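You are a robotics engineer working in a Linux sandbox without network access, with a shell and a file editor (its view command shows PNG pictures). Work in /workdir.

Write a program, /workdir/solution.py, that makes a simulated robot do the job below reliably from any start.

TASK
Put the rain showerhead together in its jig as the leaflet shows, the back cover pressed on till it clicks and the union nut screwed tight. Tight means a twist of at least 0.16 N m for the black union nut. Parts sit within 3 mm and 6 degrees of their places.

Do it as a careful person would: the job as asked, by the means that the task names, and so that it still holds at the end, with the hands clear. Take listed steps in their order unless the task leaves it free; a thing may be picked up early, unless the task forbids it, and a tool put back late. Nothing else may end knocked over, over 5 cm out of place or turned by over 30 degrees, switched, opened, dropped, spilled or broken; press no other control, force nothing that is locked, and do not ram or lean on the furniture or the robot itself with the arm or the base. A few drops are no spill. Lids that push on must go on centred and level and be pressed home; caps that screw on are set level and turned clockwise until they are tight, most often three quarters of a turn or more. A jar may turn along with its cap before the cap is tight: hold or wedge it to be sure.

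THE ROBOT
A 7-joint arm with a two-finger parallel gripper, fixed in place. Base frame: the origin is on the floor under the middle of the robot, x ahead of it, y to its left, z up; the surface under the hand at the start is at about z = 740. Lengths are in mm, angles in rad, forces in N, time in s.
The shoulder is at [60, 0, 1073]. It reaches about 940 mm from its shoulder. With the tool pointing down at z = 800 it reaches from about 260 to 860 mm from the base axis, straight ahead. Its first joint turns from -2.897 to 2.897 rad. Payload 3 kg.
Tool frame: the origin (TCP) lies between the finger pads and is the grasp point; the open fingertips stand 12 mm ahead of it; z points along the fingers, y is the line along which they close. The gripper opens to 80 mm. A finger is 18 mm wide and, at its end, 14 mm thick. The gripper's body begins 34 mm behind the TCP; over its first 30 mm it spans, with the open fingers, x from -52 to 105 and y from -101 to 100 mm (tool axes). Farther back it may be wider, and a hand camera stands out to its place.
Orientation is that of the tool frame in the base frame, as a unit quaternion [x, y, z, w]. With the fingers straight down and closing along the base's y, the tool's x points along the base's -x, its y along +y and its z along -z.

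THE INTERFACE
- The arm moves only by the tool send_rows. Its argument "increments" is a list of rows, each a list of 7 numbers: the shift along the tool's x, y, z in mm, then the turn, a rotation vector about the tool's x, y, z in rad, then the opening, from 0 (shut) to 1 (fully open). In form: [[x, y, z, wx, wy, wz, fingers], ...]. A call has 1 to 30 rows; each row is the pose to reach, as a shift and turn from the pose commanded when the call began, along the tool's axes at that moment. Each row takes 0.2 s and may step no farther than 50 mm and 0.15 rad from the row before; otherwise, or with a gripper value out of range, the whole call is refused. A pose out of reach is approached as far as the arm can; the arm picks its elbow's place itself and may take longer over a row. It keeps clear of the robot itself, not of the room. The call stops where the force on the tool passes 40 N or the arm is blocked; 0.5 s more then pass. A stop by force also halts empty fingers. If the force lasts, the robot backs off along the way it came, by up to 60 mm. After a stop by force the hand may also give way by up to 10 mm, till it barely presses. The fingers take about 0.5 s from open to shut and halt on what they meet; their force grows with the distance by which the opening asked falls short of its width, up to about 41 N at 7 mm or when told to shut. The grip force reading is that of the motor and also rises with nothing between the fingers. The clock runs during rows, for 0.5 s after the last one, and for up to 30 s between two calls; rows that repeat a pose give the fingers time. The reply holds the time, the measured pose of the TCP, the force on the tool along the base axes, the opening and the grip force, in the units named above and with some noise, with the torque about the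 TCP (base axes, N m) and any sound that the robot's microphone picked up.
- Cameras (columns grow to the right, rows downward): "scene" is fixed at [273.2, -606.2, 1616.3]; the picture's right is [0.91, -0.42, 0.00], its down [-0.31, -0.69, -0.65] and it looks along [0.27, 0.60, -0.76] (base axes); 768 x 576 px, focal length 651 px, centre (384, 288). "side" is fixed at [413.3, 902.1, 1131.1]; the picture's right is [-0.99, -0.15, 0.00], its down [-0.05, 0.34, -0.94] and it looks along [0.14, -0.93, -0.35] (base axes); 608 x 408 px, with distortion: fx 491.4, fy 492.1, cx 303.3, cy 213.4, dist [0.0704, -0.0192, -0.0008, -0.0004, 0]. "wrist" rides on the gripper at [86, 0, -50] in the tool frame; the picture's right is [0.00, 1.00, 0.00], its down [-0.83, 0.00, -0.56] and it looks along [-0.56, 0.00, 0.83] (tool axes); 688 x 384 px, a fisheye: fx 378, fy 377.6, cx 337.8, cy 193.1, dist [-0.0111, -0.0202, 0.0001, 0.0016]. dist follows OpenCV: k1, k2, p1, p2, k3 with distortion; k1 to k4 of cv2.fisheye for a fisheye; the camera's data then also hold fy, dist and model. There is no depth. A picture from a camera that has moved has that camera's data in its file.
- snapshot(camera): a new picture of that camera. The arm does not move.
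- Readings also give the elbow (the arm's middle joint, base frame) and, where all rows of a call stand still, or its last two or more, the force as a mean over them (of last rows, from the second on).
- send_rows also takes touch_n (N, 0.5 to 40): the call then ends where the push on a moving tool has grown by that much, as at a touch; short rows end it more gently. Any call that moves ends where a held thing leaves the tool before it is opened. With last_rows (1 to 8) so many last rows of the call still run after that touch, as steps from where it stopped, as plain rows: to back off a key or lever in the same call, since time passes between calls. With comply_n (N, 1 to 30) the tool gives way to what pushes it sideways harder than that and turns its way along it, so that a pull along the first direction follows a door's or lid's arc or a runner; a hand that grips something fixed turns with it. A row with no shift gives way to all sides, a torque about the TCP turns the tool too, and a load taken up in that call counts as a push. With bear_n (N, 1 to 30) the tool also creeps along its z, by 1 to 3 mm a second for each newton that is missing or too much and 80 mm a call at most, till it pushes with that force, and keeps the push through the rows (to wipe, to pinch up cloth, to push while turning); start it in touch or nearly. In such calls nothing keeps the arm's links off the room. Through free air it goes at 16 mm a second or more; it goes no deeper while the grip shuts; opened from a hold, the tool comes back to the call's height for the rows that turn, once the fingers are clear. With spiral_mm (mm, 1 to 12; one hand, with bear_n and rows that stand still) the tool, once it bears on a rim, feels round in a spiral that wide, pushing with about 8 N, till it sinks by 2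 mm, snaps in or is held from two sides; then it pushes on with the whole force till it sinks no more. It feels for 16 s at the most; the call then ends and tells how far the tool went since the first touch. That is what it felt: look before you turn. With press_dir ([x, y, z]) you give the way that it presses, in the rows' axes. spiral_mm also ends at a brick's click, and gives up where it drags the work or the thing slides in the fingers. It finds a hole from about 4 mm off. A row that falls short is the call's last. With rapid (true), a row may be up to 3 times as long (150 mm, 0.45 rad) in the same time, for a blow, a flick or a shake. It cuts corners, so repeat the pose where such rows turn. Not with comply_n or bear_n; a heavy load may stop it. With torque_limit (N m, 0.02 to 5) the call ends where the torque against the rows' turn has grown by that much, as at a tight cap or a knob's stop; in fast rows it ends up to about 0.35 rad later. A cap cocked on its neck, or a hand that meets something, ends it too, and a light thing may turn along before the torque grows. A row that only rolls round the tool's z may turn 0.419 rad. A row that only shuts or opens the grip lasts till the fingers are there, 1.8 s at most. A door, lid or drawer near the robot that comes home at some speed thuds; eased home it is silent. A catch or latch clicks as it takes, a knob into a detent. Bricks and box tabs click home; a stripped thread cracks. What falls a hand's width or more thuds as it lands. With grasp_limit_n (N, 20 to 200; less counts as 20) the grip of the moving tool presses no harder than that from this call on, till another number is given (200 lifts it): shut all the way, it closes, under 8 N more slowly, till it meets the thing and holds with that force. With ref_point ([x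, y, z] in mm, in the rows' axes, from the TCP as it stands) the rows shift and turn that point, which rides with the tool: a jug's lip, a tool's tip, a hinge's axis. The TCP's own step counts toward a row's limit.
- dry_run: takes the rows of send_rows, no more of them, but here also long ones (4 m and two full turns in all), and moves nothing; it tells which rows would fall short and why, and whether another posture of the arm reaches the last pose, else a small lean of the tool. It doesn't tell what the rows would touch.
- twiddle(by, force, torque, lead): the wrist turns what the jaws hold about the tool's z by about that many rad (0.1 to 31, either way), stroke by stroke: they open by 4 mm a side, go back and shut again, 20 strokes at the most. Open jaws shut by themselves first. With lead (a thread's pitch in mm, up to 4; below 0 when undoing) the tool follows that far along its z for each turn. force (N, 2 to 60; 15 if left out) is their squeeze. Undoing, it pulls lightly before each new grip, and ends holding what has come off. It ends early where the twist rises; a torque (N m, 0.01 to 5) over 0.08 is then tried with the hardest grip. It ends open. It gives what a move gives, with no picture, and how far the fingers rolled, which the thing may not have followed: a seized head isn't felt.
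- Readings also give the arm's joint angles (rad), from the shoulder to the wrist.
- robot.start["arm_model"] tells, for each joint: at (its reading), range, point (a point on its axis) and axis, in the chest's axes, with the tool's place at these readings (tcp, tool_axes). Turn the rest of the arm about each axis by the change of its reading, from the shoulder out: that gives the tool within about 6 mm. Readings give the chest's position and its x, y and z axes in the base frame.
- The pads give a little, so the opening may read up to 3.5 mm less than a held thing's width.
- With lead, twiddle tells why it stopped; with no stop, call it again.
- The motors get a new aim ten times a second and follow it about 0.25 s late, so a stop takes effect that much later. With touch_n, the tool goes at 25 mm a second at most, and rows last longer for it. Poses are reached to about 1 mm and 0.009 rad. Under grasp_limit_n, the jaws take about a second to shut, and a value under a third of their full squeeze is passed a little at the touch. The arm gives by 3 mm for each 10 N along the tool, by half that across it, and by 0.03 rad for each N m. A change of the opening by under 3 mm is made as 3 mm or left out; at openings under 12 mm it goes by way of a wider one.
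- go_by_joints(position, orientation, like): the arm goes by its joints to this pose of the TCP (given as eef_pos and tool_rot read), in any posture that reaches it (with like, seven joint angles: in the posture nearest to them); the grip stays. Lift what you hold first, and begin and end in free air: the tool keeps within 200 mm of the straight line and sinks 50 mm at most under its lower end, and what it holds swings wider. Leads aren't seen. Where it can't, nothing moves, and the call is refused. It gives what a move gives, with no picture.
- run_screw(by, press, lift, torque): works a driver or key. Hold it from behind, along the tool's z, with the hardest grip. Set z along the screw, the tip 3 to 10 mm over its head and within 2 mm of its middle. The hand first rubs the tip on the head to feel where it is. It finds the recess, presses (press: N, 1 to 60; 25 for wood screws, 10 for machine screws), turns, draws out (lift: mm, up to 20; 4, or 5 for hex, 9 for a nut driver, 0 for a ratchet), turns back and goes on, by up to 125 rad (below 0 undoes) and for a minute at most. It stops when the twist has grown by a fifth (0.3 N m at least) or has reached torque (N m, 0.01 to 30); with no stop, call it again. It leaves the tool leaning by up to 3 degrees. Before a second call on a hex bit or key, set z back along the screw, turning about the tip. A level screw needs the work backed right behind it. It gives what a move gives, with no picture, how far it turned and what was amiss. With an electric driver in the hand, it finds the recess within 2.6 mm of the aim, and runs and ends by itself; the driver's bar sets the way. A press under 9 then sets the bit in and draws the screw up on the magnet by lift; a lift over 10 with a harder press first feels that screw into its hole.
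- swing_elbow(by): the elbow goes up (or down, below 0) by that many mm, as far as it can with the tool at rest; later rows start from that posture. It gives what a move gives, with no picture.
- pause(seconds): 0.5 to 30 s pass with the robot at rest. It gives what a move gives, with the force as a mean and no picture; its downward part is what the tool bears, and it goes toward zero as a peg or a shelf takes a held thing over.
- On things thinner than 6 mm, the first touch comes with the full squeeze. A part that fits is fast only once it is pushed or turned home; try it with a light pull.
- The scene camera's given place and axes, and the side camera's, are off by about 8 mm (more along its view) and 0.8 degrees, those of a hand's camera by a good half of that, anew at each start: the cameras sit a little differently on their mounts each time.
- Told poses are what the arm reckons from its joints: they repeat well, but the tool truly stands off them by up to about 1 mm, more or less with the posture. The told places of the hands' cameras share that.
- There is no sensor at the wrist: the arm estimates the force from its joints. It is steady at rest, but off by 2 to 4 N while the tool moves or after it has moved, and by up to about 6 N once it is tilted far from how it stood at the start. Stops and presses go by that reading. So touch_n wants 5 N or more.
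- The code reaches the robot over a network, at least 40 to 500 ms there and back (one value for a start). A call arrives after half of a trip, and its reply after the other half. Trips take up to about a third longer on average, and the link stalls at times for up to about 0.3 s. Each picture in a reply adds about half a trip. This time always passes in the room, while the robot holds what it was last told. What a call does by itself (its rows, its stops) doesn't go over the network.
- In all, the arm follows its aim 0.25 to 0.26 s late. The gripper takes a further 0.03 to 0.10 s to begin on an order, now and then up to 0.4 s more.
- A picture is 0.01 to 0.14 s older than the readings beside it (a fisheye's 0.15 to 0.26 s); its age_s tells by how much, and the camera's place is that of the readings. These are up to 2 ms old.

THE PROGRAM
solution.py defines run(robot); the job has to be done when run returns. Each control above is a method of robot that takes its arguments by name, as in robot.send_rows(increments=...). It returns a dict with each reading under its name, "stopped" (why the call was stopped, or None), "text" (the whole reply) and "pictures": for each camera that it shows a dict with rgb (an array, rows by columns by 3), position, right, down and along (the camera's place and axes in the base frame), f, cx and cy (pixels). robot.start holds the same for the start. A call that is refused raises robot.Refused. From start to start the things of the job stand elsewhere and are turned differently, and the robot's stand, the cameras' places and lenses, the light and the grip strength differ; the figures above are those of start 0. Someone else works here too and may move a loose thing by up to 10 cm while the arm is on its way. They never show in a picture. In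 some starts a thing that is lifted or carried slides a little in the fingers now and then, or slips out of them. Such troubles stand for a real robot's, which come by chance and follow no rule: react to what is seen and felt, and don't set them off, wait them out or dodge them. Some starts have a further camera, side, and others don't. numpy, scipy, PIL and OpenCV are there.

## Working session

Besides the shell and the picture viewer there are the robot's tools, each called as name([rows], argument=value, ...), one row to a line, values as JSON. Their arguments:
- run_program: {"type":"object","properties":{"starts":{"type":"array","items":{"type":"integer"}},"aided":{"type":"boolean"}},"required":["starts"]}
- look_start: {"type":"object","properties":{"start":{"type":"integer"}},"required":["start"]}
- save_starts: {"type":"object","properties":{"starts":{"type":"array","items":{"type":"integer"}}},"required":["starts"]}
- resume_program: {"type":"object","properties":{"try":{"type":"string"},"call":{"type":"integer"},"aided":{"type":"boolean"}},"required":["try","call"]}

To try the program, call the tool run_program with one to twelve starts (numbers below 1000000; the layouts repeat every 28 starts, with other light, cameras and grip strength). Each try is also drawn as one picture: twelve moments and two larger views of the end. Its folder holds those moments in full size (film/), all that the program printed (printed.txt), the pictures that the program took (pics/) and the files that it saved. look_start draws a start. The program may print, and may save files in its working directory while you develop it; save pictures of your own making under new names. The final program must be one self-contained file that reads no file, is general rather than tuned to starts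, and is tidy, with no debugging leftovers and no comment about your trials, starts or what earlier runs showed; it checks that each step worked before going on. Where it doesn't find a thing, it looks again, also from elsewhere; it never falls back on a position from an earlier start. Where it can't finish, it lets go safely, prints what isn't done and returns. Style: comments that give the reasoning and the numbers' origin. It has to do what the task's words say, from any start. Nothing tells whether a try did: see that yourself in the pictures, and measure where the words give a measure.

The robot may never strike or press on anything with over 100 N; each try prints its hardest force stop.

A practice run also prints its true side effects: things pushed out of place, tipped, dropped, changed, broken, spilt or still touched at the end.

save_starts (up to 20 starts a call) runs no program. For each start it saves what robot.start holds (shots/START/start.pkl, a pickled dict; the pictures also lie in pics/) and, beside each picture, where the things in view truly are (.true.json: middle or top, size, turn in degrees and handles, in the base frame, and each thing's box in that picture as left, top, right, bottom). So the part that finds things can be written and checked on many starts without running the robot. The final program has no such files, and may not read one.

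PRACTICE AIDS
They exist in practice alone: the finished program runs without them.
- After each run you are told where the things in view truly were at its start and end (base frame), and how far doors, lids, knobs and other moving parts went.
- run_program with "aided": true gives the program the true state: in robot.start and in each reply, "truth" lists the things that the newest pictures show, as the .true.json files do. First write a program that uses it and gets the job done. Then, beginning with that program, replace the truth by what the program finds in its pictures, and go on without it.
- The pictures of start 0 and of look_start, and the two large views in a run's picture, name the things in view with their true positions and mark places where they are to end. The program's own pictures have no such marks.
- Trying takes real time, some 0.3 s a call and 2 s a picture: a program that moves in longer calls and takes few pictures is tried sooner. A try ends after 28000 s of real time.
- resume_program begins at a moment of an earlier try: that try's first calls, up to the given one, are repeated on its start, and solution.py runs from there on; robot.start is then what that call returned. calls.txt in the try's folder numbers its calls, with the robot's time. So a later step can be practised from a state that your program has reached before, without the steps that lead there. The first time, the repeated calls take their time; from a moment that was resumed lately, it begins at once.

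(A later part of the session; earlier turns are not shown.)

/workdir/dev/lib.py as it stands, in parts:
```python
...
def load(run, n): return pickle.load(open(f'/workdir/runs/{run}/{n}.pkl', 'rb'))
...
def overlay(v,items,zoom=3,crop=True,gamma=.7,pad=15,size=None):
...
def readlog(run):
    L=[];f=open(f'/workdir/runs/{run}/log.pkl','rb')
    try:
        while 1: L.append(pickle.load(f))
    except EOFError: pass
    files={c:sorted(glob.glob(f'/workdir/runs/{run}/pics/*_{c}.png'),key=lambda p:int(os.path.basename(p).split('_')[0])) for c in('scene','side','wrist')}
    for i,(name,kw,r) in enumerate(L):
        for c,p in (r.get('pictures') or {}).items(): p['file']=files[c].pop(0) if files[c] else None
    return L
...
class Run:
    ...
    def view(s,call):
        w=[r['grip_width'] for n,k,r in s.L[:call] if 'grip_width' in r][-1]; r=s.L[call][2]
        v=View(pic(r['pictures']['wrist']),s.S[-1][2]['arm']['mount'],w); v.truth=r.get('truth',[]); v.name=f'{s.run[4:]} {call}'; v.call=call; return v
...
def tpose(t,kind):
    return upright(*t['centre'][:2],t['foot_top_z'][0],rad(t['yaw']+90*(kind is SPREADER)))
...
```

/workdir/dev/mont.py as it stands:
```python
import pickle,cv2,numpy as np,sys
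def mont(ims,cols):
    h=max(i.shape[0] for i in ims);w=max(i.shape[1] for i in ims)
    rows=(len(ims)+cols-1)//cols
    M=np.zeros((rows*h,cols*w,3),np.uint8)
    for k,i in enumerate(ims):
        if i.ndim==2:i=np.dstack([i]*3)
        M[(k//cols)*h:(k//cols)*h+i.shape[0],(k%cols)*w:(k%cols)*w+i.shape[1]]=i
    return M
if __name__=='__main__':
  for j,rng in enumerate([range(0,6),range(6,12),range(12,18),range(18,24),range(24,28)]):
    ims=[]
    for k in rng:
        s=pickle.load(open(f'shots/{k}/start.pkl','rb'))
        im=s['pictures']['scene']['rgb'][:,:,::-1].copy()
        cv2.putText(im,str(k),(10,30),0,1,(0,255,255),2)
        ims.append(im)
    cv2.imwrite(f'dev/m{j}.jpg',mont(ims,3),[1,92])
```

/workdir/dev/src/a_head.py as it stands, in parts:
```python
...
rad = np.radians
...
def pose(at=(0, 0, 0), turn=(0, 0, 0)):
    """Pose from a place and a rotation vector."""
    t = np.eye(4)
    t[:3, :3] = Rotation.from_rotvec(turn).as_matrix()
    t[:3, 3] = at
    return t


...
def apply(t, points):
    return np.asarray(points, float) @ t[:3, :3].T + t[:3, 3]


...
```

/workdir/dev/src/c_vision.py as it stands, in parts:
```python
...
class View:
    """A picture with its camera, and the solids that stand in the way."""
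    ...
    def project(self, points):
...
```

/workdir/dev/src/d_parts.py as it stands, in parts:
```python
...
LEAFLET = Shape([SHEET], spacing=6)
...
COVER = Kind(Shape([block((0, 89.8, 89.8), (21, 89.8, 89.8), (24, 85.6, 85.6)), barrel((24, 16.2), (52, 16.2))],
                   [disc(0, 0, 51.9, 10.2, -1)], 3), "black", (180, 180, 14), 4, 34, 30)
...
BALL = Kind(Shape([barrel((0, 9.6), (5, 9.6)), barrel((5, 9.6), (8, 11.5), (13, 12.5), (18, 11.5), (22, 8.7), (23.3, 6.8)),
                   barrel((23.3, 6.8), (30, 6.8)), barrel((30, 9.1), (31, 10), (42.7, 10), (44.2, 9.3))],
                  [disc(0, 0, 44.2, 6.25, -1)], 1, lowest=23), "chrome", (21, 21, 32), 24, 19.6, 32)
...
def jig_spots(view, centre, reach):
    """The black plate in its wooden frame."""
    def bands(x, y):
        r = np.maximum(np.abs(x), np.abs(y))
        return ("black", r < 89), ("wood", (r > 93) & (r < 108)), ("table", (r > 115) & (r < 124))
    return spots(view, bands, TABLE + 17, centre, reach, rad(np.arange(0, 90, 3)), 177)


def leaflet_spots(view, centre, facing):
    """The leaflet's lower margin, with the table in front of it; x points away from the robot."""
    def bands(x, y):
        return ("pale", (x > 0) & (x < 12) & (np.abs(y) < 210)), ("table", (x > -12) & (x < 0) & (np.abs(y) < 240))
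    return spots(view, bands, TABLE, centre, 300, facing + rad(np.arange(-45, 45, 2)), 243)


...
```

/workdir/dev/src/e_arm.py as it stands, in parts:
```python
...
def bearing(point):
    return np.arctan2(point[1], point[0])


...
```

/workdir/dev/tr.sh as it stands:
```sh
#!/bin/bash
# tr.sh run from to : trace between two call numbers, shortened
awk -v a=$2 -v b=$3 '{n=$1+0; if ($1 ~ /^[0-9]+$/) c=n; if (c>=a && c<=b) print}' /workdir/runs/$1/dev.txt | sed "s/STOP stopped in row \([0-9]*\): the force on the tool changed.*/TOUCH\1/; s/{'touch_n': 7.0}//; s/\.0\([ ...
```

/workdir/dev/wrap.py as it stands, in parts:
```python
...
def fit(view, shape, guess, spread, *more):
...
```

View /workdir/start0/pics/000_scene.png

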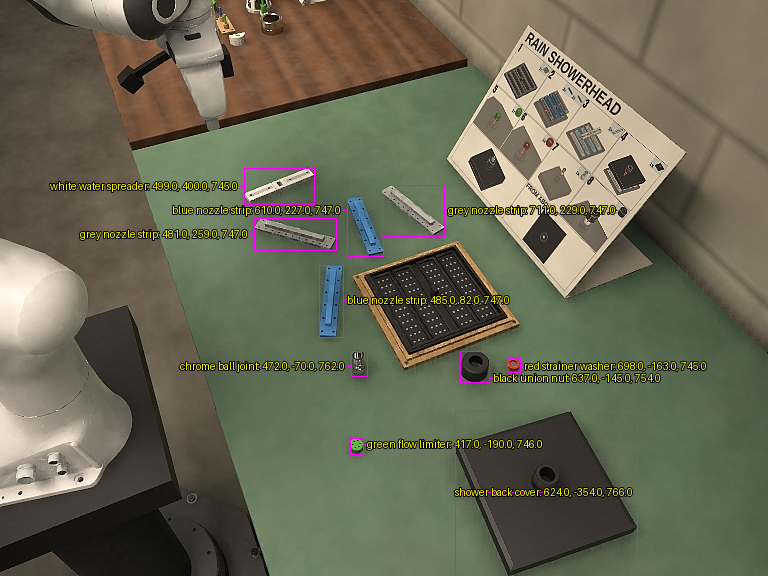

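```bash
cd /workdir; ls runs | tr '\n' ' '; ls runs/027_start1; df -h /workdir | tail -1; ./dev/tr.sh 027_start1 170 300 170
```

```text
003_start24 004_start24 005_start8 006_start8 007_start8 008_start8 009_start8 010_start8 011_start8 012_start16 012_start19 012_start2 012_start21 012_start23 012_start25 012_start26 012_start6 013_start0 014_start0 015_start0 016_start0 017_start0 018_start0 019_start1 019_start2 019_start3 019_start4 019_start5 019_start6 020_start6 021_start6 022_start6 023_start1 023_start2 023_start3 023_start5 024_start2 025_start2 026_start2 027_start1 027_start10 027_start11 027_start4 027_start6 027_start7 027_start8 027_start9 calls.txt
dev.txt
film
film.png
log.pkl
pics
printed.txt
solution.py
states.pkl
/dev/vda        252G  2.4G   79G   3% /
 170 t=334 move<travel<put n=5 p=[645,207.3,854.4] F=[-0.3,0.9,-1.8] w=17.9/40.9 
 171 FIT check_grip s=1.00 d=[-0.2 0.0 0.0 0.0 -0.3 -0] est [644,207.8,843.4] true green [644,207,844] 162.0 1 [838,850]
 171 FIT measure_head s=0.86 d=[-0.6 0.0 -0.2 0.0 0.0 0.2] 
 172 t=336 move<settle<sink_to n=2 p=[643.9,207.5,833.8] F=[-0.3,-0.4,-2.2] w=17.9/40.9 
 173 t=337 move<settle<sink_to n=2 p=[643.9,207.3,833.6] F=[0.1,-0.2,-1.7] w=17.9/41.1 
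 174 t=339 lower<sink_to<put n=5 p=[645.2,207.2,829.5] F=[-1.7,0.1,0.2] w=17.9/40.8 TOUCH5
 175 t=344 feel_in<sink_to<put n=2 {'bear_n': 6,'spiral_mm': 4,'press_dir': [-0.016748341914150255,0.0039296109685142125,0.9998520146505493]} p=[642.9,206.5,826.6] F=[1.6
 176 t=346 grip<put n=2 p=[642.8,206.5,826.6] F=[0.6,1.5,1.1] w=27.6/0.0 
 177 t=347 move<put n=5 p=[642.3,206.5,887.2] F=[-0.5,-0.9,0] w=27.6/0.1 
177 inspect flow limiter
 178 t=350 move<travel<look_from n=10 p=[670.4,234.3,857.8] F=[-1.5,-2.1,0.1] w=27.6/0.0 
 179 FIT measure_head s=0.73 d=[-0.8 -0.1 -0.2 0.0 -0.0 0] 
 179 FIT inspect s=0.66 d=[-1.3 0.4 -0.1 -0.1 -0.2 0] est [641.1,207.1,791.6] true green [642,206,792] 163.0 0 [786,798]
 seated [-0.6 1.2 36.0 0.0 0.0 -45]
179 take strainer washer
179 plan strainer washer
 plan: part [590.7 39.7 740.0 0.0 0.0 60] grasp [0.0 0.0 16.0 0.0 0.0 0] twist 0.98 reach 228
 180 t=354 move<travel<look_from n=11 p=[590.3,38.6,850.8] F=[-0.6,-1,0.6] w=32.7/0.1 
 181 FIT follow_up s=0.99 d=[-0.7 2.3 -0.2 -0.0 -0.0 0] est [588.3,40.2,744.9] true red [588,39,745] -140.0 0 [740,750]
 182 t=357 move<travel<look_from n=7 p=[589.2,39,790.6] F=[-2.1,-0.6,0.4] w=32.7/0.0 
 183 FIT follow_up s=0.97 d=[-0.2 -0.1 -0.1 0.0 -0.0 -0] est [588.3,40,744.7] true red [588,39,745] -140.0 0 [740,750]
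 184 t=358 move<settle<take n=2 p=[588.8,39.9,769.9] F=[-0.9,-0.9,1] w=32.7/0.1 
 185 t=361 lower<take n=8 p=[588.9,39.8,755.4] F=[-0.7,-0.8,2] w=32.7/0.0 
 186 t=362 grip<take n=2 p=[588.9,40,754.6] F=[-0.5,-0.8,2.4] w=16.1/2.1 
 187 FIT check_grip s=0.96 d=[-0.2 0.1 0.1 -0.0 -0.6 0] est [588.1,39.9,744.7] true red [588,39,745] -142.0 0 [740,750]
187 put strainer washer
 188 t=368 move<travel<put n=20 p=[642.6,207.1,844.8] F=[-1.9,-0.9,-1.6] w=16.1/2.1 
 189 t=369 move<travel<put n=3 p=[643.4,207.2,853.9] F=[0.1,0.8,-0.6] w=16.1/1.7 
 190 FIT check_grip s=0.96 d=[-0.3 0.1 0.1 -0.0 -0.1 -0] est [642.2,208,844.1] true red [642,207,844] -157.0 1 [839,849]
 190 FIT measure_head s=0.85 d=[-0.0 0.3 -0.3 0.0 0.0 -0] 
 191 t=371 move<settle<sink_to n=2 p=[643.9,208,831.7] F=[-1.7,-0.5,1] w=16.1/1.7 
 192 t=372 move<settle<sink_to n=2 p=[644,207.9,831.9] F=[-1.7,-0.5,1] w=16.1/1.9 
 193 t=373 move<settle<sink_to n=2 p=[643.7,206.5,831.8] F=[-1,-1.1,1] w=16.1/2.6 
 194 t=374 move<settle<sink_to n=2 p=[643.3,207.6,831.7] F=[-1.3,-1,0.6] w=16.1/1.5 
 195 t=376 lower<sink_to<put n=5 p=[643.2,207.5,826.5] F=[-2,-0.8,1.9] w=16.1/1.0 TOUCH5
 196 t=378 grip<put n=2 p=[643.2,207.5,826.5] F=[-1.7,-0.6,1.4] w=27.1/0.0 
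 197 t=379 move<put n=5 p=[643.6,207.8,886.3] F=[-0.9,-0.3,-0.9] w=27.1/0.1 
197 inspect strainer washer
 198 t=382 move<travel<look_from n=9 p=[669.7,233,871] F=[-0.6,-1.8,1.2] w=27.1/0.0 
 199 FIT measure_head s=0.72 d=[0.2 -0.4 -0.2 0.0 -0.0 -0] 
 199 FIT inspect s=0.82 d=[-0.5 0.8 -0.0 0.8 0.5 -0] est [641.8,207.8,802.8] true red [642,206,803] -157.0 0 [798,808]
 seated [0.2 0.9 48.0 0.0 0.0 -45]
199 take ball joint
199 plan ball joint
 plan: part [577.7 -15.6 740.0 0.0 0.0 15] grasp [0.0 0.0 44.0 0.0 0.0 0] twist 0.29 reach 208
 200 t=386 move<travel<look_from n=12 p=[576.7,-15.6,878.6] F=[0,0.6,-0.6] w=32.2/0.0 
 201 FIT follow_up s=0.61 d=[0.3 3.0 -0.3 -0.0 -0.0 0] est [577.3,-12.7,761.8] true chrome [578,-14,762] 90.0 0 [740,784]
 202 t=388 move<travel<look_from n=7 p=[577.3,-13.9,818.7] F=[-0.6,-0.4,0] w=32.2/0.0 
 203 FIT follow_up s=0.78 d=[0.7 0.0 -0.2 -0.0 -0.0 -0] est [578,-12.4,761.6] true chrome [578,-14,762] 90.0 0 [740,784]
 204 t=390 move<settle<take n=2 p=[578.5,-13.3,797.4] F=[-0.2,0.4,0.5] w=32.2/0.0 
 205 t=393 lower<take n=8 p=[578.8,-13.1,782.7] F=[1.1,-0.4,0.4] w=32.2/0.0 
 206 t=394 grip<take n=2 p=[578.8,-13.1,782.8] F=[1,-0.1,0.4] w=18.6/40.3 
 207 FIT check_grip s=0.97 d=[0.0 0.1 -0.0 -0.2 0.3 -0] est [577.9,-12.2,761.2] true chrome [578,-13,762] 90.0 1 [740,784]
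207 put ball joint
 208 t=399 move<travel<put n=20 p=[638.7,189,872.8] F=[-0.8,-1.3,0.2] w=18.6/40.7 
 209 t=401 move<travel<put n=4 p=[643.5,207.4,879.4] F=[-0.6,0,-0.7] w=18.6/41.1 
 210 FIT check_grip s=0.96 d=[0.0 0.0 -0.1 -0.1 0.2 -0] est [642.7,208.5,858.2] true chrome [643,207,859] 120.0 1 [837,881]
 210 FIT measure_head s=0.78 d=[-0.1 -0.0 -0.0 0.0 -0.0 0] 
 211 t=402 move<settle<sink_to n=2 p=[643.3,207.1,860.5] F=[1,0.6,0.5] w=18.6/41.1 
 212 t=404 move<settle<sink_to n=2 p=[643.3,207,860.7] F=[1,0.6,0.5] w=18.6/41.3 
 213 t=406 lower<sink_to<put n=6 p=[643.2,206.4,850.6] F=[-0.1,-2.2,4] w=18.6/41.1 
 214 t=407 grip<put n=2 p=[643,206.2,848.9] F=[-0.2,-0.7,0.8] w=27.6/0.0 
 215 t=409 move<put n=5 p=[643.1,206.3,908.6] F=[-1.4,0.7,-0.8] w=27.6/0.1 
215 inspect ball joint
 216 t=411 move<travel<look_from n=6 p=[628.3,191.5,924.5] F=[-0.5,-0.9,0.5] w=27.6/0.0 
 217 FIT measure_head s=0.93 d=[0.6 -0.1 -0.1 0.0 0.0 -0] 
 217 FIT inspect s=0.72 d=[-0.4 -0.3 0.0 0.4 -0.2 0] est [642.9,206.8,829.9] true chrome [643,206,830] 120.0 0 [808,852]
 seated [-0.5 0.1 58.0 0.2 -0.4 -45]
217 take union nut
217 plan union nut
 plan: part [471.1 199.8 740.0 0.0 0.0 45] grasp [0.0 0.0 25.0 0.0 0.0 0] twist 0.38 reach 153
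 218 t=414 move<travel<look_from n=10 p=[470.9,197.7,860.6] F=[-1.1,-0.7,-0.2] w=54.5/0.0 
 219 FIT follow_up s=0.98 d=[-0.4 0.4 -0.1 -0.0 -0.0 0] est [470.6,199.8,754] true black [470,198,754] -174.0 0 [740,768]
 220 t=417 move<travel<look_from n=7 p=[470.5,199.1,799.1] F=[-0.2,-1.3,-0.7] w=54.5/0.0 
 221 FIT follow_up s=0.97 d=[-0.6 -0.0 0.1 -0.0 -0.0 0] est [470.2,199.4,754.1] true black [470,198,754] -174.0 0 [740,768]
 222 t=419 move<settle<take n=2 p=[470.5,198.8,779] F=[-0.7,-1.6,-0.1] w=54.5/0.1 
 223 t=421 lower<take n=8 p=[470.5,198.2,765.3] F=[-1.2,-0.3,-0.9] w=54.5/0.0 
 224 t=422 grip<take n=2 p=[470.6,198.1,765.3] F=[-1.6,0.3,-0.7] w=40.7/41.2 
 225 FIT check_grip s=1.00 d=[-0.0 0.3 -0.0 0.0 -0.1 0] est [470.1,199.4,753.9] true black [471,198,754] -174.0 0 [740,768]
225 put union nut
 226 t=428 move<travel<put n=20 p=[586,203.5,895] F=[-2,-1.2,-0.8] w=40.7/40.7 
 227 t=430 move<travel<put n=6 p=[644,206.2,889.5] F=[-1.6,-1.7,0.2] w=40.7/40.8 
 228 FIT check_grip s=0.94 d=[0.0 0.0 -0.0 0.1 -0.0 0] est [643.7,207.7,878.1] true black [644,206,878] -175.0 0 [864,892]
 228 FIT measure_head s=0.88 d=[-0.4 0.1 -0.2 -0.0 0.0 0] 
 229 t=431 move<settle<sink_to n=2 p=[642.5,205.2,856.3] F=[0,-0.6,-0.5] w=40.7/40.8 
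 230 t=434 lower<sink_to<put n=11 p=[642.8,205.6,835.9] F=[-1.8,-1.8,3.6] w=40.7/41.3 
 231 t=436 grip<put n=2 p=[642.6,205.5,834.1] F=[-0.1,-1.7,1] w=50.6/0.0 
 232 t=437 move<put n=5 p=[642,205.6,894.3] F=[1,-1.5,-0.4] w=50.6/0.0 
232 inspect union nut
 233 t=439 move<travel<look_from n=6 p=[628.7,191.8,927.7] F=[-1.2,-0.5,-1.1] w=50.6/0.1 
 234 FIT measure_head s=0.99 d=[0.3 0.0 -0.2 -0.0 0.0 0] 
 234 FIT inspect s=0.54 d=[-0.0 -0.6 0.2 0.0 -0.3 -0] est [643.2,207.1,825] true black [643,206,825] -175.0 0 [811,839]
 seated [-0.4 -0.4 61.0 0.0 0.0 -45]
234 tighten_nut
 235 t=445 move<travel<tighten_nut n=20 p=[640.1,204.1,928.1] F=[0.3,-1.6,-0.9] w=53.6/0.1 
 236 t=447 move<travel<tighten_nut n=8 p=[642.9,206.5,866.9] F=[-0.3,-0.4,0.3] w=53.6/0.0 
 237 t=448 move<settle<tighten_nut n=2 p=[643.2,206,831.3] F=[-1.4,-0.8,1.6] w=53.6/0.0 
 238 t=450 grip<tighten_nut n=2 p=[643.1,206.5,831.5] F=[-0.5,-0.7,3.8] w=41.2/40.8 
 239 t=454 tighten_nut n=20 {'torque_limit': 0.35} p=[643.3,206.8,830.8] F=[-2.2,-0.8,0.7] w=40.9/41.1 
 240 t=460 tighten_nut n=20 {'torque_limit': 0.35} p=[643,205.9,830.4] F=[-0.7,-1.9,-0.1] w=40.9/40.5 
 241 t=463 tighten_nut n=10 {'torque_limit': 0.35} p=[642.9,205.9,830.1] F=[-0.3,-0.4,0.3] w=40.9/41.7 
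 242 t=464 grip<tighten_nut n=2 p=[642.9,205.8,830.1] F=[-0.6,-0.3,0.1] w=54.1/0.1 
 243 t=469 move<tighten_nut n=20 p=[643.2,207.1,829.7] F=[-1.5,-0.7,0.3] w=54.1/0.0 
 244 t=474 move<tighten_nut n=20 p=[642.7,206.1,830.4] F=[0.3,0.7,-1.1] w=54.1/0.1 
 245 t=475 move<tighten_nut n=4 p=[643.5,206.6,830] F=[-0.7,-0.5,0.4] w=54.1/0.1 
 246 t=477 grip<tighten_nut n=2 p=[643.6,206.7,830.1] F=[-0.9,-0.8,0.2] w=40.9/40.3 
 247 t=482 tighten_nut n=20 {'torque_limit': 0.35} p=[643,206.2,829.5] F=[-0.5,-0.7,0.5] w=40.9/41.3 
 248 t=487 tighten_nut n=20 {'torque_limit': 0.35} p=[643.1,207.1,828.9] F=[-0.4,-2.2,2.2] w=40.9/40.6 
 249 t=490 tighten_nut n=10 {'torque_limit': 0.35} p=[643.2,206.7,828.6] F=[0.8,3.3,1.5] w=40.9/40.1 
 250 t=492 grip<tighten_nut n=2 p=[643.1,206.7,828.5] F=[-2.1,0,-0.7] w=53.8/0.1 
 251 t=497 move<tighten_nut n=20 p=[642.9,205.8,828.5] F=[-1.3,-1.1,0.6] w=53.8/0.1 
 252 t=502 move<tighten_nut n=20 p=[642.8,207,827.6] F=[-1.2,-1.8,-0.9] w=53.8/0.1 
 253 t=503 move<tighten_nut n=4 p=[643.6,206,829] F=[-0.2,-1.5,0.6] w=53.8/0.1 
 254 t=504 move<settle<tighten_nut n=2 p=[643.5,206.1,828.9] F=[-0.2,-1.5,0.5] w=53.8/0.0 
 255 t=506 grip<tighten_nut n=2 p=[642.9,206.6,828.9] F=[0,-1.4,0.6] w=41.2/41.5 
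 256 t=512 tighten_nut n=20 {'torque_limit': 0.35} p=[643,206.1,828.2] F=[-1.5,2,3.5] w=41.2/41.1 
 257 t=518 tighten_nut n=20 {'torque_limit': 0.35} p=[643.1,206.3,827.5] F=[-0.3,-1.4,1.3] w=41.2/41.1 
 258 t=520 tighten_nut n=10 {'torque_limit': 0.35} p=[643.1,206.5,827.2] F=[-0.8,-0.3,2.6] w=41.2/41.0 
 259 t=522 grip<tighten_nut n=2 p=[643.3,206.5,826.4] F=[-0.8,-0.2,0.7] w=54.1/0.1 
 260 t=526 move<tighten_nut n=20 p=[643.2,207.5,825.9] F=[-0.4,-1.9,0.7] w=54.1/0.1 
 261 t=531 move<tighten_nut n=20 p=[642.8,205.9,826.4] F=[0.5,-1.2,-0.7] w=54.1/0.1 
 262 t=533 move<tighten_nut n=4 p=[643.4,206.7,827.4] F=[-0.8,-1.7,0.4] w=54.1/0.1 
 263 t=534 grip<tighten_nut n=2 p=[643.5,206.7,827.5] F=[-0.7,-1.5,0.5] w=40.7/41.1 
 264 t=541 tighten_nut n=20 {'torque_limit': 0.35} p=[643,206.4,826.9] F=[-1.6,0.6,2.2] w=40.7/40.6 
 265 t=546 tighten_nut n=20 {'torque_limit': 0.35} p=[642.8,206.8,826.3] F=[-1.1,-0.6,3.2] w=40.7/41.0 
 266 t=548 tighten_nut n=10 {'torque_limit': 0.35} p=[643.2,206.9,826.1] F=[-3.4,0.8,5.6] w=40.7/40.6 
 267 t=550 grip<tighten_nut n=2 p=[643.2,206.9,826] F=[-2,-0.5,0.8] w=53.6/0.0 
 268 t=555 move<tighten_nut n=20 p=[643.5,205.7,823.7] F=[-0.6,0.1,-0.4] w=53.6/0.0 
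 269 t=560 move<tighten_nut n=20 p=[642.9,207,824.9] F=[0.2,0.2,-1.3] w=53.6/0.0 
 270 t=561 move<tighten_nut n=4 p=[642.6,206.6,824.8] F=[-1.2,0.2,-0.5] w=53.6/0.1 
 271 t=562 move<settle<tighten_nut n=2 p=[643.3,206.1,825.7] F=[-0.3,1,1.1] w=53.6/0.0 
 272 t=564 grip<tighten_nut n=2 p=[643.4,206.2,825.9] F=[-0.4,1,1.6] w=41.4/41.1 
 273 t=569 tighten_nut n=20 {'torque_limit': 0.35} p=[643.6,206.4,825.3] F=[-1.4,-0.2,0.9] w=41.4/41.3 
 274 t=575 tighten_nut n=20 {'torque_limit': 0.35} p=[643,206.3,824.7] F=[0.2,-2.2,3] w=41.4/41.2 
 275 t=578 tighten_nut n=10 {'torque_limit': 0.35} p=[642.9,206.3,824.5] F=[0.6,1.6,1.3] w=41.4/41.0 STOP stopped in row 10: the torque grew by the amount asked; the comm
 276 t=579 grip<tighten_nut n=2 p=[642.8,206.3,824.4] F=[0.3,1,0.8] w=54.3/0.1 
 277 t=581 move<tighten_nut n=3 p=[642.9,206.3,894.6] F=[0.1,-0.6,-0.4] w=54.3/0.0 
```

```bash
cd /workdir; ls runs/012_start16 runs/003_start24/ | head -30; ls pics | head; ls shots | tr '\n' ' '; ls runs/027_start1/pics | head -30
```

```text
runs/003_start24/:
ball.pkl
blue.pkl
calls.txt
cover.pkl
film
film.png
green.pkl
grey.pkl
leaf_00.pkl
leaf_01.pkl
leaf_02.pkl
leaf_03.pkl
leaf_10.pkl
leaf_11.pkl
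leaf_12.pkl
leaf_13.pkl
leaf_20.pkl
leaf_21.pkl
leaf_all.pkl
nut.pkl
pics
plate.pkl
plate2.pkl
printed.txt
red.pkl
solution.py
white.pkl

runs/012_start16:
0 1 10 11 12 13 14 15 16 17 18 19 2 20 21 22 23 24 25 26 27 3 4 5 6 7 8 9 000_scene.json
000_scene.png
000_side.json
000_side.png
000_wrist.json
000_wrist.png
002_scene.json
002_scene.png
004_wrist.json
004_wrist.png
007_wrist.json
007_wrist.png
010_wrist.json
010_wrist.png
012_wrist.json
012_wrist.png
015_wrist.json
015_wrist.png
018_wrist.json
018_wrist.png
023_wrist.json
023_wrist.png
026_wrist.json
026_wrist.png
028_wrist.json
028_wrist.png
031_wrist.json
031_wrist.png
033_wrist.json
033_wrist.png
```

```bash
cd /workdir/dev; python -c "
exec(open('lib.py').read())
d=load('003_start24','leaf_all'); im=d['pic']['rgb'][:,:,::-1]
a=cv2.resize(im,None,fx=1.6,fy=1.6,interpolation=cv2.INTER_CUBIC)
d=load('003_start24','leaf_00'); b=cv2.resize(d['pic']['rgb'][:,:,::-1],None,fx=1.6,fy=1.6,interpolation=cv2.INTER_CUBIC)
cv2.imwrite('o.png',np.vstack([a,b]))
"
```

```text
(no output)
```

View /workdir/dev/o.png

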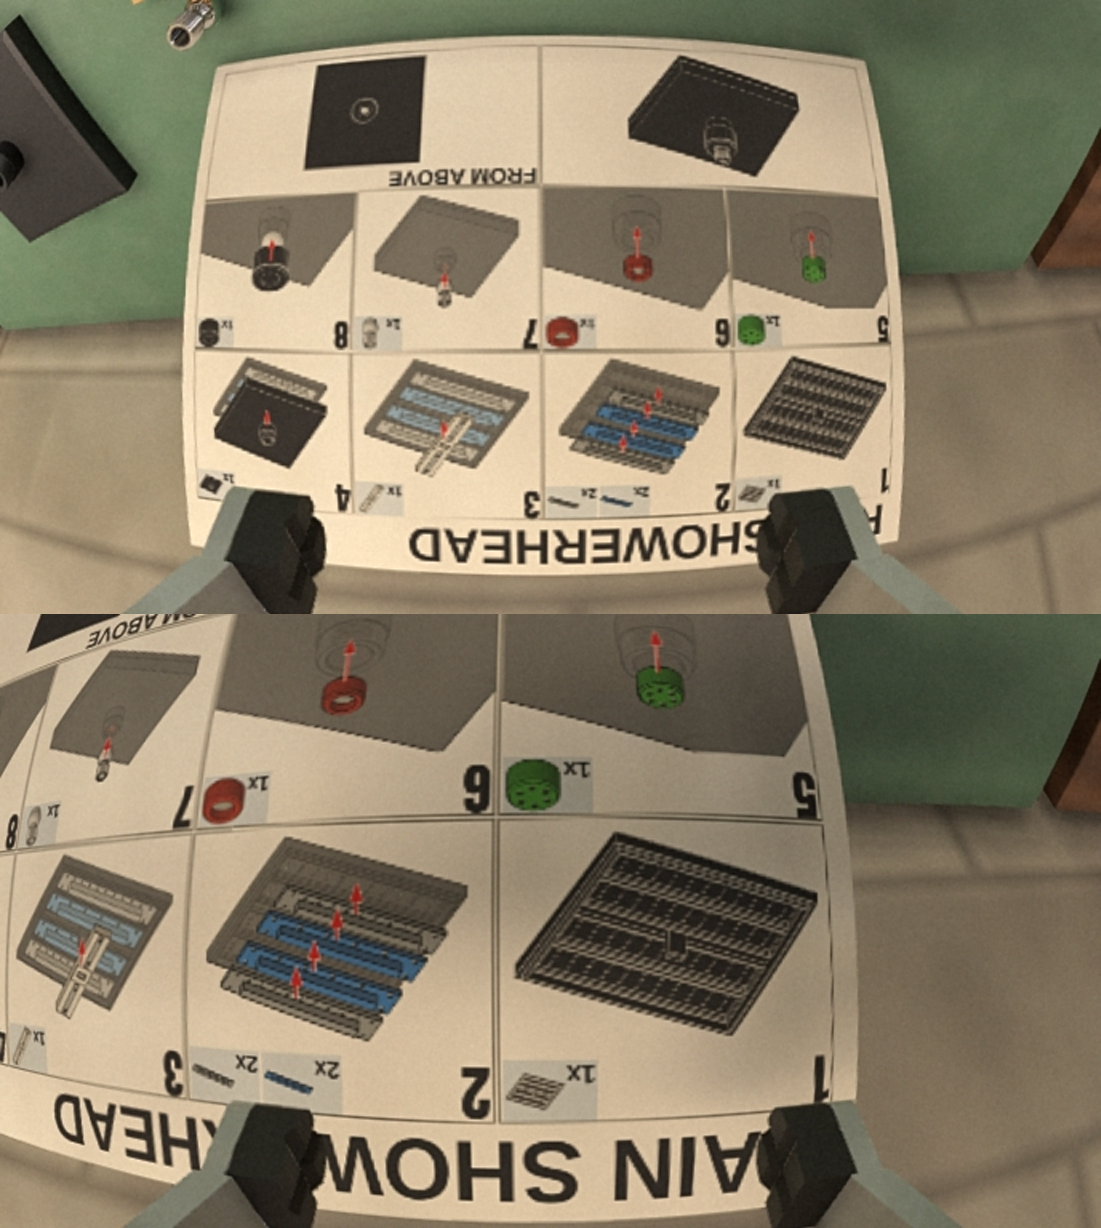

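```bash
cd /workdir/dev; cat > t14.py <<'E'
exec(open('lib.py').read())
tiles=[]
for s in range(28):
    st=pickle.load(open(f'/workdir/shots/{s}/start.pkl','rb'))
    v=View(st['pictures']['scene'])
    j=jig_spots(v,(250,0),700)[0][1]
    b=1.3*j[:2,3]
    f=leaflet_spots(v,b,bearing(b))
    if not f: tiles.append(np.zeros((150,250,3),'uint8')); continue
    w,sup=fit(v,LEAFLET,f[0][1],(4,20,4,0,1,2))
    y,z=np.meshgrid(np.linspace(110,-110,250),np.linspace(290,160,150))
    P=apply(w@pose((0,0,3),(0,rad(30),0)),np.dstack([0*y,y,z]))
    im=cv2.remap(st['pictures']['scene']['rgb'][:,:,::-1].copy(),*v.project(P).astype('float32').transpose(2,0,1),cv2.INTER_CUBIC)
    cv2.putText(im,str(s),(3,12),0,.45,(0,0,255),1); tiles.append(im)
tiles+=[tiles[0]*0]*2
cv2.imwrite('o.png',np.vstack([np.hstack(tiles[i:i+5]) for i in range(0,30,5)]))
E
python t14.py
```

```text
(no output)
```

View /workdir/dev/o.png

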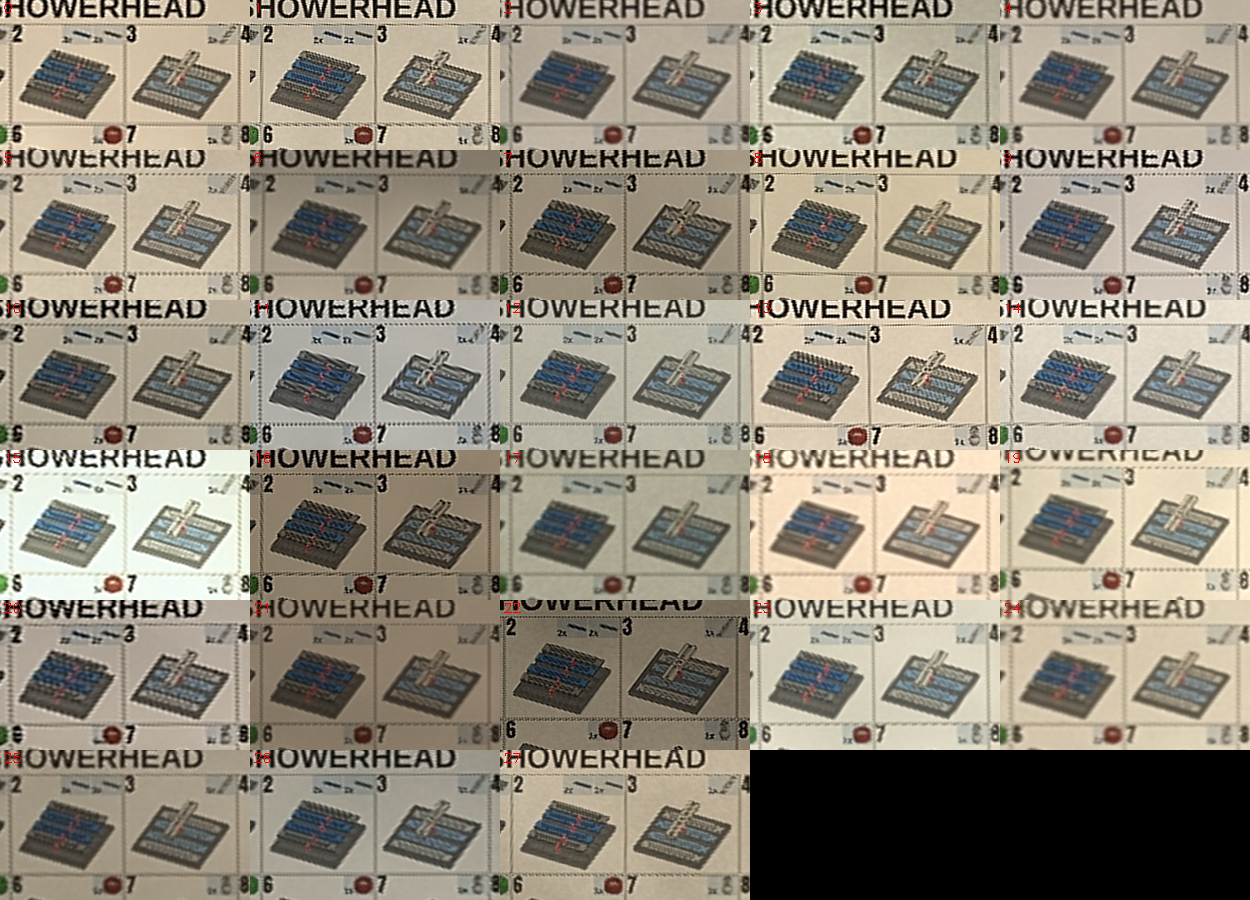

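```bash
cd /workdir/runs; for r in 023_start2 023_start3 023_start5 027_start*; do echo -n "$r: "; awk '/take strainer/{f=1} /inspect strainer/{f=0} f' $r/dev.txt | grep -o 'w=1[0-9.]*/[0-9.]*' | tr '\n' ' ' | sed 's/w=//g'; echo; done; grep -h "FIT inspect" 027_start*/dev.txt | awk '{print $4, $5,$6,$7,$8,$9,$10, $16}' | sort -k8,8 -k1,1 | awk '{if ($8!=p) n=0; p=$8; if (n++<4) print}'
```

```text
023_start2: 15.6/4.2 15.6/4.5 15.6/4.8 15.6/4.3 15.6/4.5 
023_start3: 15.9/4.1 15.9/4.9 15.9/4.1 15.9/4.3 15.9/4.4 15.9/4.4 15.9/4.4 15.9/4.1 15.9/4.1 
023_start5: 16.3/3.7 16.3/3.4 16.3/3.9 16.2/3.4 
027_start1: 16.1/2.1 16.1/2.1 16.1/1.7 16.1/1.7 16.1/1.9 16.1/2.6 16.1/1.5 16.1/1.0 
027_start10: 15.0/4.6 15.0/3.7 15.0/4.5 15.0/4.1 15.0/4.4 15.0/4.0 
027_start11: 
027_start4: 15.2/3.5 15.2/3.3 15.2/3.1 15.2/3.7 15.2/3.7 15.2/3.0 
027_start6: 
027_start7: 14.8/4.5 14.8/4.9 14.8/4.8 14.8/4.7 14.8/5.1 
027_start8: 15.8/3.6 15.8/3.2 15.8/3.5 15.8/3.7 15.8/3.4 15.8/3.8 
027_start9: 15.8/3.3 15.8/3.5 15.8/3.0 15.8/3.4 15.8/3.4 
s=0.41 d=[-0.6 -0.5 -0.5 0.6 1.1 -0.0] black
s=0.51 d=[0.6 -0.4 -0.2 0.8 1.1 0.0] black
s=0.53 d=[-0.1 -0.9 -0.2 -0.3 0.8 0.0] black
s=0.54 d=[-0.0 -0.6 0.2 0.0 -0.3 -0.0] black
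s=0.73 d=[-0.1 -0.0 0.1 -0.4 -0.0 -0.2] blue
s=0.75 d=[-0.3 -0.1 0.5 0.4 0.1 -0.1] blue
s=0.76 d=[-0.1 0.4 -0.2 0.7 -0.1 0.1] blue
s=0.77 d=[0.0 -0.0 0.2 -0.4 0.3 0.2] blue
s=0.62 d=[-1.2 -0.1 -0.2 -0.3 -0.7 0.0] chrome
s=0.72 d=[-0.4 -0.3 0.0 0.4 -0.2 0.0] chrome
s=0.76 d=[0.0 -0.3 0.1 0.2 -0.1 -0.0] chrome
s=0.77 d=[0.3 0.1 0.3 -0.4 0.2 -0.0] chrome
s=0.63 d=[-1.2 0.4 0.1 -0.1 -0.3 0.0] green
s=0.66 d=[-1.2 -0.8 0.2 0.4 0.2 -0.0] green
s=0.66 d=[-1.3 0.4 -0.1 -0.1 -0.2 0.0] green
s=0.73 d=[-0.9 -0.4 0.0 -0.1 -0.4 -0.0] green
s=0.36 d=[-0.4 -3.3 0.0 -0.4 1.1 -2.6] grey
s=0.77 d=[-0.3 -0.7 0.4 0.0 0.2 0.0] grey
s=0.78 d=[0.2 -0.0 0.3 -0.5 -0.1 0.1] grey
s=0.78 d=[0.3 -0.0 0.1 -0.5 0.1 -0.3] grey
s=0.54 d=[-0.7 0.8 -0.1 0.1 0.2 0.0] red
s=0.64 d=[0.2 0.4 0.0 0.1 1.0 0.0] red
s=0.65 d=[0.1 -1.0 -0.1 0.1 -0.5 0.0] red
s=0.68 d=[-1.0 -0.6 -0.1 -0.3 0.4 0.0] red
s=0.83 d=[0.5 1.3 0.6 0.0 0.0 0.2] shower
s=0.85 d=[-0.4 -0.2 0.7 -0.1 0.2 -0.1] shower
s=0.89 d=[-1.5 -0.5 1.1 0.1 0.0 0.2] shower
s=0.89 d=[0.0 -0.0 0.8 0.2 0.0 -0.1] shower
s=0.93 d=[0.1 -0.1 0.4 -0.1 0.3 0.0] white
s=0.95 d=[-0.1 -0.1 0.5 0.0 -0.1 0.5] white
s=0.95 d=[-0.1 0.1 0.2 -0.2 -0.1 0.0] white
s=0.96 d=[-0.3 -0.4 0.5 -0.0 0.1 -0.3] white
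```

```bash
cd /workdir/runs; grep -h "FIT measure_head" 027_start*/dev.txt | awk '{print $4}' | sort | uniq -c | head -12; grep -h "FIT check_grip" 027_start*/dev.txt | awk '{print $4}' | sort | uniq -c | head -8;  grep -h "FIT follow_up" 027_start*/dev.txt | awk '{print $4,$16}' | sort | head -22 | tr '\n' ';'; python - <<'E'
import json
for t in json.load(open('/workdir/shots/0/pics/000_scene.true.json')): print(t if isinstance(t,str) else {k:t[k] for k in list(t)[:5]})
E
```

```text
      6 s=0.00
      1 s=0.16
      1 s=0.20
      1 s=0.21
      1 s=0.51
      1 s=0.53
      2 s=0.59
      1 s=0.60
      3 s=0.61
      1 s=0.70
      3 s=0.71
      1 s=0.72
      1 s=0.37
      1 s=0.38
      1 s=0.51
      2 s=0.56
      1 s=0.57
      2 s=0.60
      2 s=0.62
      1 s=0.65
s=0.25 shower;s=0.50 grey;s=0.51 shower;s=0.61 chrome;s=0.62 shower;s=0.63 shower;s=0.64 chrome;s=0.66 chrome;s=0.67 chrome;s=0.68 chrome;s=0.68 shower;s=0.69 shower;s=0.70 shower;s=0.72 shower;s=0.74 chrome;s=0.75 blue;s=0.75 chrome;s=0.77 chrome;s=0.78 chrome;s=0.78 chrome;s=0.78 grey;s=0.79 grey;time_s
things
```

```bash
cd /workdir/runs; grep -E "FIT measure_head s=0.[0-5]" 027_start*/dev.txt | cut -c1-100; grep -E "FIT check_grip s=0.[0-6]" 027_start*/dev.txt | cut -c1-190;  grep -E "FIT follow_up s=0.[0-6]" 027_start*/dev.txt | cut -c1-190; python - <<'E'
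import json
for t in json.load(open('/workdir/shots/0/pics/000_scene.true.json'))['things']: print({k:t[k] for k in list(t)[:5]})
E
```

```text
027_start1/dev.txt:  96 FIT measure_head s=0.59 d=[0.2 0.4 0.1 0.0 -0.0 0.0] 
027_start1/dev.txt:  144 FIT measure_head s=0.00 d=[0.0 0.0 0.0 0.0 0.0 -0.0] 
027_start10/dev.txt:  174 FIT measure_head s=0.00 d=[0.0 0.0 0.0 0.0 0.0 -0.0] 
027_start4/dev.txt:  141 FIT measure_head s=0.00 d=[0.0 0.0 0.0 0.0 0.0 0.0] 
027_start6/dev.txt:  49 FIT measure_head s=0.20 d=[-3.1 -0.4 -0.0 0.0 -0.0 -1.4] 
027_start6/dev.txt:  61 FIT measure_head s=0.16 d=[-0.3 0.6 0.0 0.0 -0.0 -0.6] 
027_start6/dev.txt:  71 FIT measure_head s=0.21 d=[2.2 -2.3 0.0 0.0 -0.0 1.0] 
027_start6/dev.txt:  76 FIT measure_head s=0.51 d=[-4.2 -1.2 -0.1 0.0 0.0 0.7] 
027_start6/dev.txt:  81 FIT measure_head s=0.53 d=[-1.2 0.1 -0.0 -0.0 0.0 0.2] 
027_start7/dev.txt:  100 FIT measure_head s=0.59 d=[0.2 0.1 0.1 0.0 -0.0 0.0] 
027_start7/dev.txt:  142 FIT measure_head s=0.00 d=[0.0 -0.0 0.0 0.0 0.0 -0.0] 
027_start8/dev.txt:  142 FIT measure_head s=0.00 d=[0.0 0.0 0.0 0.0 0.0 0.0] 
027_start9/dev.txt:  150 FIT measure_head s=0.00 d=[-0.0 0.0 0.0 0.0 0.0 0.0] 
027_start1/dev.txt:  93 FIT check_grip s=0.68 d=[0.3 0.2 -0.2 0.1 -0.3 0.0] est [469.5, 410.9, 747.5] true grey [470.0, 409.0, 748.0] 67.0 0 [740.0, 755.0]
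027_start1/dev.txt:  93 FIT check_grip s=0.68 d=[0.3 0.2 -0.2 0.1 -0.3 0.0] est [469.5, 410.9, 747.5] true grey [470.0, 409.0, 748.0] 67.0 0 [740.0, 755.0]
027_start10/dev.txt:  76 FIT check_grip s=0.62 d=[0.4 -0.0 -0.1 -0.2 -0.2 -0.2] est [460.8, 203.4, 747.6] true grey [461.0, 204.0, 748.0] 165.0 0 [740.0, 755.0]
027_start10/dev.txt:  76 FIT check_grip s=0.62 d=[0.4 -0.0 -0.1 -0.2 -0.2 -0.2] est [460.8, 203.4, 747.6] true grey [461.0, 204.0, 748.0] 165.0 0 [740.0, 755.0]
027_start10/dev.txt:  79 FIT check_grip s=0.67 d=[-0.2 0.0 0.2 0.1 0.1 0.0] est [580.0, -45.7, 788.7] true grey [580.0, -45.0, 789.0] -90.0 0 [781.0, 796.0]
027_start10/dev.txt:  79 FIT check_grip s=0.66 d=[-0.2 0.0 0.2 0.2 0.1 0.0] est [580.0, -45.7, 788.8] true grey [580.0, -45.0, 789.0] -90.0 0 [781.0, 796.0]
027_start10/dev.txt:  96 FIT check_grip s=0.66 d=[0.4 -0.0 -0.0 -0.3 -0.1 -0.0] est [432.1, -25.5, 747.5] true grey [432.0, -25.0, 748.0] -106.0 0 [740.0, 755.0]
027_start10/dev.txt:  96 FIT check_grip s=0.66 d=[0.4 -0.0 -0.0 -0.3 -0.1 -0.0] est [432.1, -25.5, 747.5] true grey [432.0, -25.0, 748.0] -106.0 0 [740.0, 755.0]
027_start10/dev.txt:  99 FIT check_grip s=0.69 d=[-0.3 0.0 -2.1 0.2 -0.2 -0.1] est [705.2, -45.6, 788.5] true grey [706.0, -45.0, 788.0] -90.0 0 [780.0, 796.0]
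027_start11/dev.txt:  43 FIT check_grip s=0.37 d=[0.2 0.4 -0.2 0.8 -0.7 -1.3] est [792.7, 82.3, 747.3] true grey [791.0, 83.0, 748.0] 75.0 1 [740.0, 756.0]
027_start11/dev.txt:  43 FIT check_grip s=0.38 d=[0.8 0.3 -1.7 0.9 0.2 -1.4] est [793.3, 82.9, 745.8] true grey [791.0, 83.0, 748.0] 75.0 1 [740.0, 756.0]
027_start4/dev.txt:  132 FIT check_grip s=0.57 d=[-0.3 -1.6 -0.5 -0.2 -0.0 -0.1] est [890.7, -150.7, 765.4] true shower [892.0, -150.0, 767.0] 149.0 0 [740.0, 794.0]
027_start4/dev.txt:  132 FIT check_grip s=0.51 d=[-1.6 -1.2 -0.5 -0.4 -0.0 -0.1] est [889.8, -149.6, 765.4] true shower [892.0, -150.0, 767.0] 149.0 0 [740.0, 794.0]
027_start4/dev.txt:  135 FIT check_grip s=0.60 d=[0.1 0.0 -0.0 0.0 0.0 -0.0] est [641.4, 106.5, 815.7] true shower [642.0, 107.0, 817.0] -180.0 0 [791.0, 844.0]
027_start4/dev.txt:  135 FIT check_grip s=0.60 d=[0.1 0.0 -0.0 0.0 0.0 -0.0] est [641.4, 106.5, 815.7] true shower [642.0, 107.0, 817.0] -180.0 0 [791.0, 844.0]
027_start7/dev.txt:  119 FIT check_grip s=0.65 d=[-0.0 -0.2 -2.1 -0.3 -1.6 -0.1] est [644.0, -44.6, 799.4] true white [643.0, -44.0, 798.0] -90.0 0 [792.0, 803.0]
027_start7/dev.txt:  136 FIT check_grip s=0.56 d=[-0.1 0.1 -0.1 -0.1 0.0 0.0] est [644.5, -44.2, 816.3] true shower [644.0, -44.0, 817.0] -90.0 0 [790.0, 843.0]
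027_start7/dev.txt:  136 FIT check_grip s=0.56 d=[-0.1 0.1 -0.1 -0.1 0.0 0.0] est [644.5, -44.2, 816.2] true shower [644.0, -44.0, 817.0] -90.0 0 [790.0, 843.0]
027_start1/dev.txt:  131 FIT follow_up s=0.69 d=[0.0 0.2 0.1 0.0 -0.0 0.1] est [850.5, -44.6, 765.8] true shower [850.0, -46.0, 766.0] -78.0 0 [740.0, 793.0]
027_start1/dev.txt:  201 FIT follow_up s=0.61 d=[0.3 3.0 -0.3 -0.0 -0.0 0.0] est [577.3, -12.7, 761.8] true chrome [578.0, -14.0, 762.0] 90.0 0 [740.0, 784.0]
027_start10/dev.txt:  151 FIT follow_up s=0.62 d=[0.9 1.3 0.3 0.0 0.0 0.0] est [878.3, -294.6, 766.3] true shower [879.0, -294.0, 766.0] -84.0 0 [740.0, 793.0]
027_start10/dev.txt:  153 FIT follow_up s=0.51 d=[1.7 0.1 -0.7 -0.0 0.0 -0.2] est [880.0, -294.3, 765.6] true shower [879.0, -294.0, 766.0] -84.0 0 [740.0, 793.0]
027_start10/dev.txt:  155 FIT follow_up s=0.25 d=[-1.6 -0.0 0.2 0.0 0.0 0.3] est [894.4, -293.0, 766.2] true shower [879.0, -294.0, 766.0] -84.0 0 [740.0, 793.0]
027_start10/dev.txt:  159 FIT follow_up s=0.68 d=[-0.5 0.3 -0.4 0.0 0.0 -0.0] est [877.2, -294.8, 765.6] true shower [879.0, -294.0, 766.0] -84.0 0 [740.0, 793.0]
027_start10/dev.txt:  161 FIT follow_up s=0.63 d=[4.9 -0.1 -0.2 0.0 0.0 -0.3] est [882.2, -294.3, 765.4] true shower [879.0, -294.0, 766.0] -84.0 0 [740.0, 793.0]
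027_start10/dev.txt:  225 FIT follow_up s=0.68 d=[-0.7 -0.2 -0.1 0.0 -0.0 -0.0] est [706.5, -293.6, 762.0] true chrome [709.0, -293.0, 762.0] -145.0 0 [740.0, 784.0]
027_start11/dev.txt:  35 FIT follow_up s=0.50 d=[28.2 6.5 -0.4 0.0 0.0 0.4] est [770.6, 88.6, 746.9] true grey [788.0, 83.0, 747.0] 75.0 0 [740.0, 755.0]
027_start4/dev.txt:  195 FIT follow_up s=0.67 d=[-0.4 -1.5 -0.1 0.0 -0.0 -0.0] est [443.9, 136.5, 762.0] true chrome [445.0, 137.0, 762.0] -77.0 0 [740.0, 784.0]
027_start7/dev.txt:  191 FIT follow_up s=0.66 d=[-1.9 -1.5 -0.0 0.0 -0.0 0.0] est [652.3, -183.7, 762.1] true chrome [652.0, -183.0, 762.0] 17.0 0 [740.0, 784.0]
027_start8/dev.txt:  193 FIT follow_up s=0.64 d=[-2.5 -2.4 0.0 0.0 -0.0 -0.0] est [686.8, -223.2, 762.1] true chrome [689.0, -220.0, 762.0] -83.0 0 [740.0, 784.0]
{'name': 'grey nozzle strip', 'centre': [481.0, 259.0, 747.0], 'size': [156.0, 28.0, 15.0], 'yaw': 135.0, 'tilt': 0}
{'name': 'blue nozzle strip', 'centre': [610.0, 227.0, 747.0], 'size': [156.0, 28.0, 15.0], 'yaw': -98.0, 'tilt': 0}
{'name': 'blue nozzle strip', 'centre': [485.0, 82.0, 747.0], 'size': [156.0, 28.0, 15.0], 'yaw': -116.0, 'tilt': 0}
{'name': 'grey nozzle strip', 'centre': [711.0, 229.0, 747.0], 'size': [156.0, 28.0, 15.0], 'yaw': 105.0, 'tilt': 0}
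{'name': 'white water spreader', 'centre': [499.0, 400.0, 745.0], 'size': [26.0, 144.0, 10.0], 'yaw': 99.0, 'tilt': 0}
{'name': 'green flow limiter', 'centre': [417.0, -190.0, 746.0], 'size': [20.0, 20.0, 12.0], 'yaw': 107.0, 'tilt': 0}
{'name': 'red strainer washer', 'centre': [698.0, -163.0, 745.0], 'size': [20.0, 20.0, 10.0], 'yaw': 150.0, 'tilt': 0}
{'name': 'chrome ball joint', 'centre': [472.0, -70.0, 762.0], 'size': [25.0, 25.0, 44.0], 'yaw': -150.0, 'tilt': 0}
{'name': 'shower back cover', 'centre': [624.0, -354.0, 766.0], 'size': [180.0, 180.0, 53.0], 'yaw': -97.0, 'tilt': 0}
{'name': 'black union nut', 'centre': [637.0, -145.0, 754.0], 'size': [42.0, 42.0, 28.0], 'yaw': 134.0, 'tilt': 0}
```

```bash
cd /workdir/dev; cat > t15.py <<'E'
exec(open('lib.py').read())
ims=[]
for run,calls in (('027_start10',(151,153,155)),('027_start4',(132,135)),('027_start7',(136,)),('027_start1',(131,201)),('027_start8',(193,))):
    R=Run(run)
    for c in calls:
        v=R.view(c)
        kind=BALL if c>190 else COVER
        t=[t for t in v.truth if ('ball' if c>190 else 'cover') in t['name']][0]
        w=tpose(t,kind)
        ims.append(overlay(v,[(kind.shape,w)],crop=c>190,size=(520,290),gamma=.55))
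H=290;W=520
ims=[cv2.copyMakeBorder(i,0,H-i.shape[0],0,W-i.shape[1],0) for i in ims]
cv2.imwrite('o.png',np.vstack([np.hstack(ims[i:i+3]) for i in (0,3,6)]))
E
python t15.py
```

```text
(no output)
```

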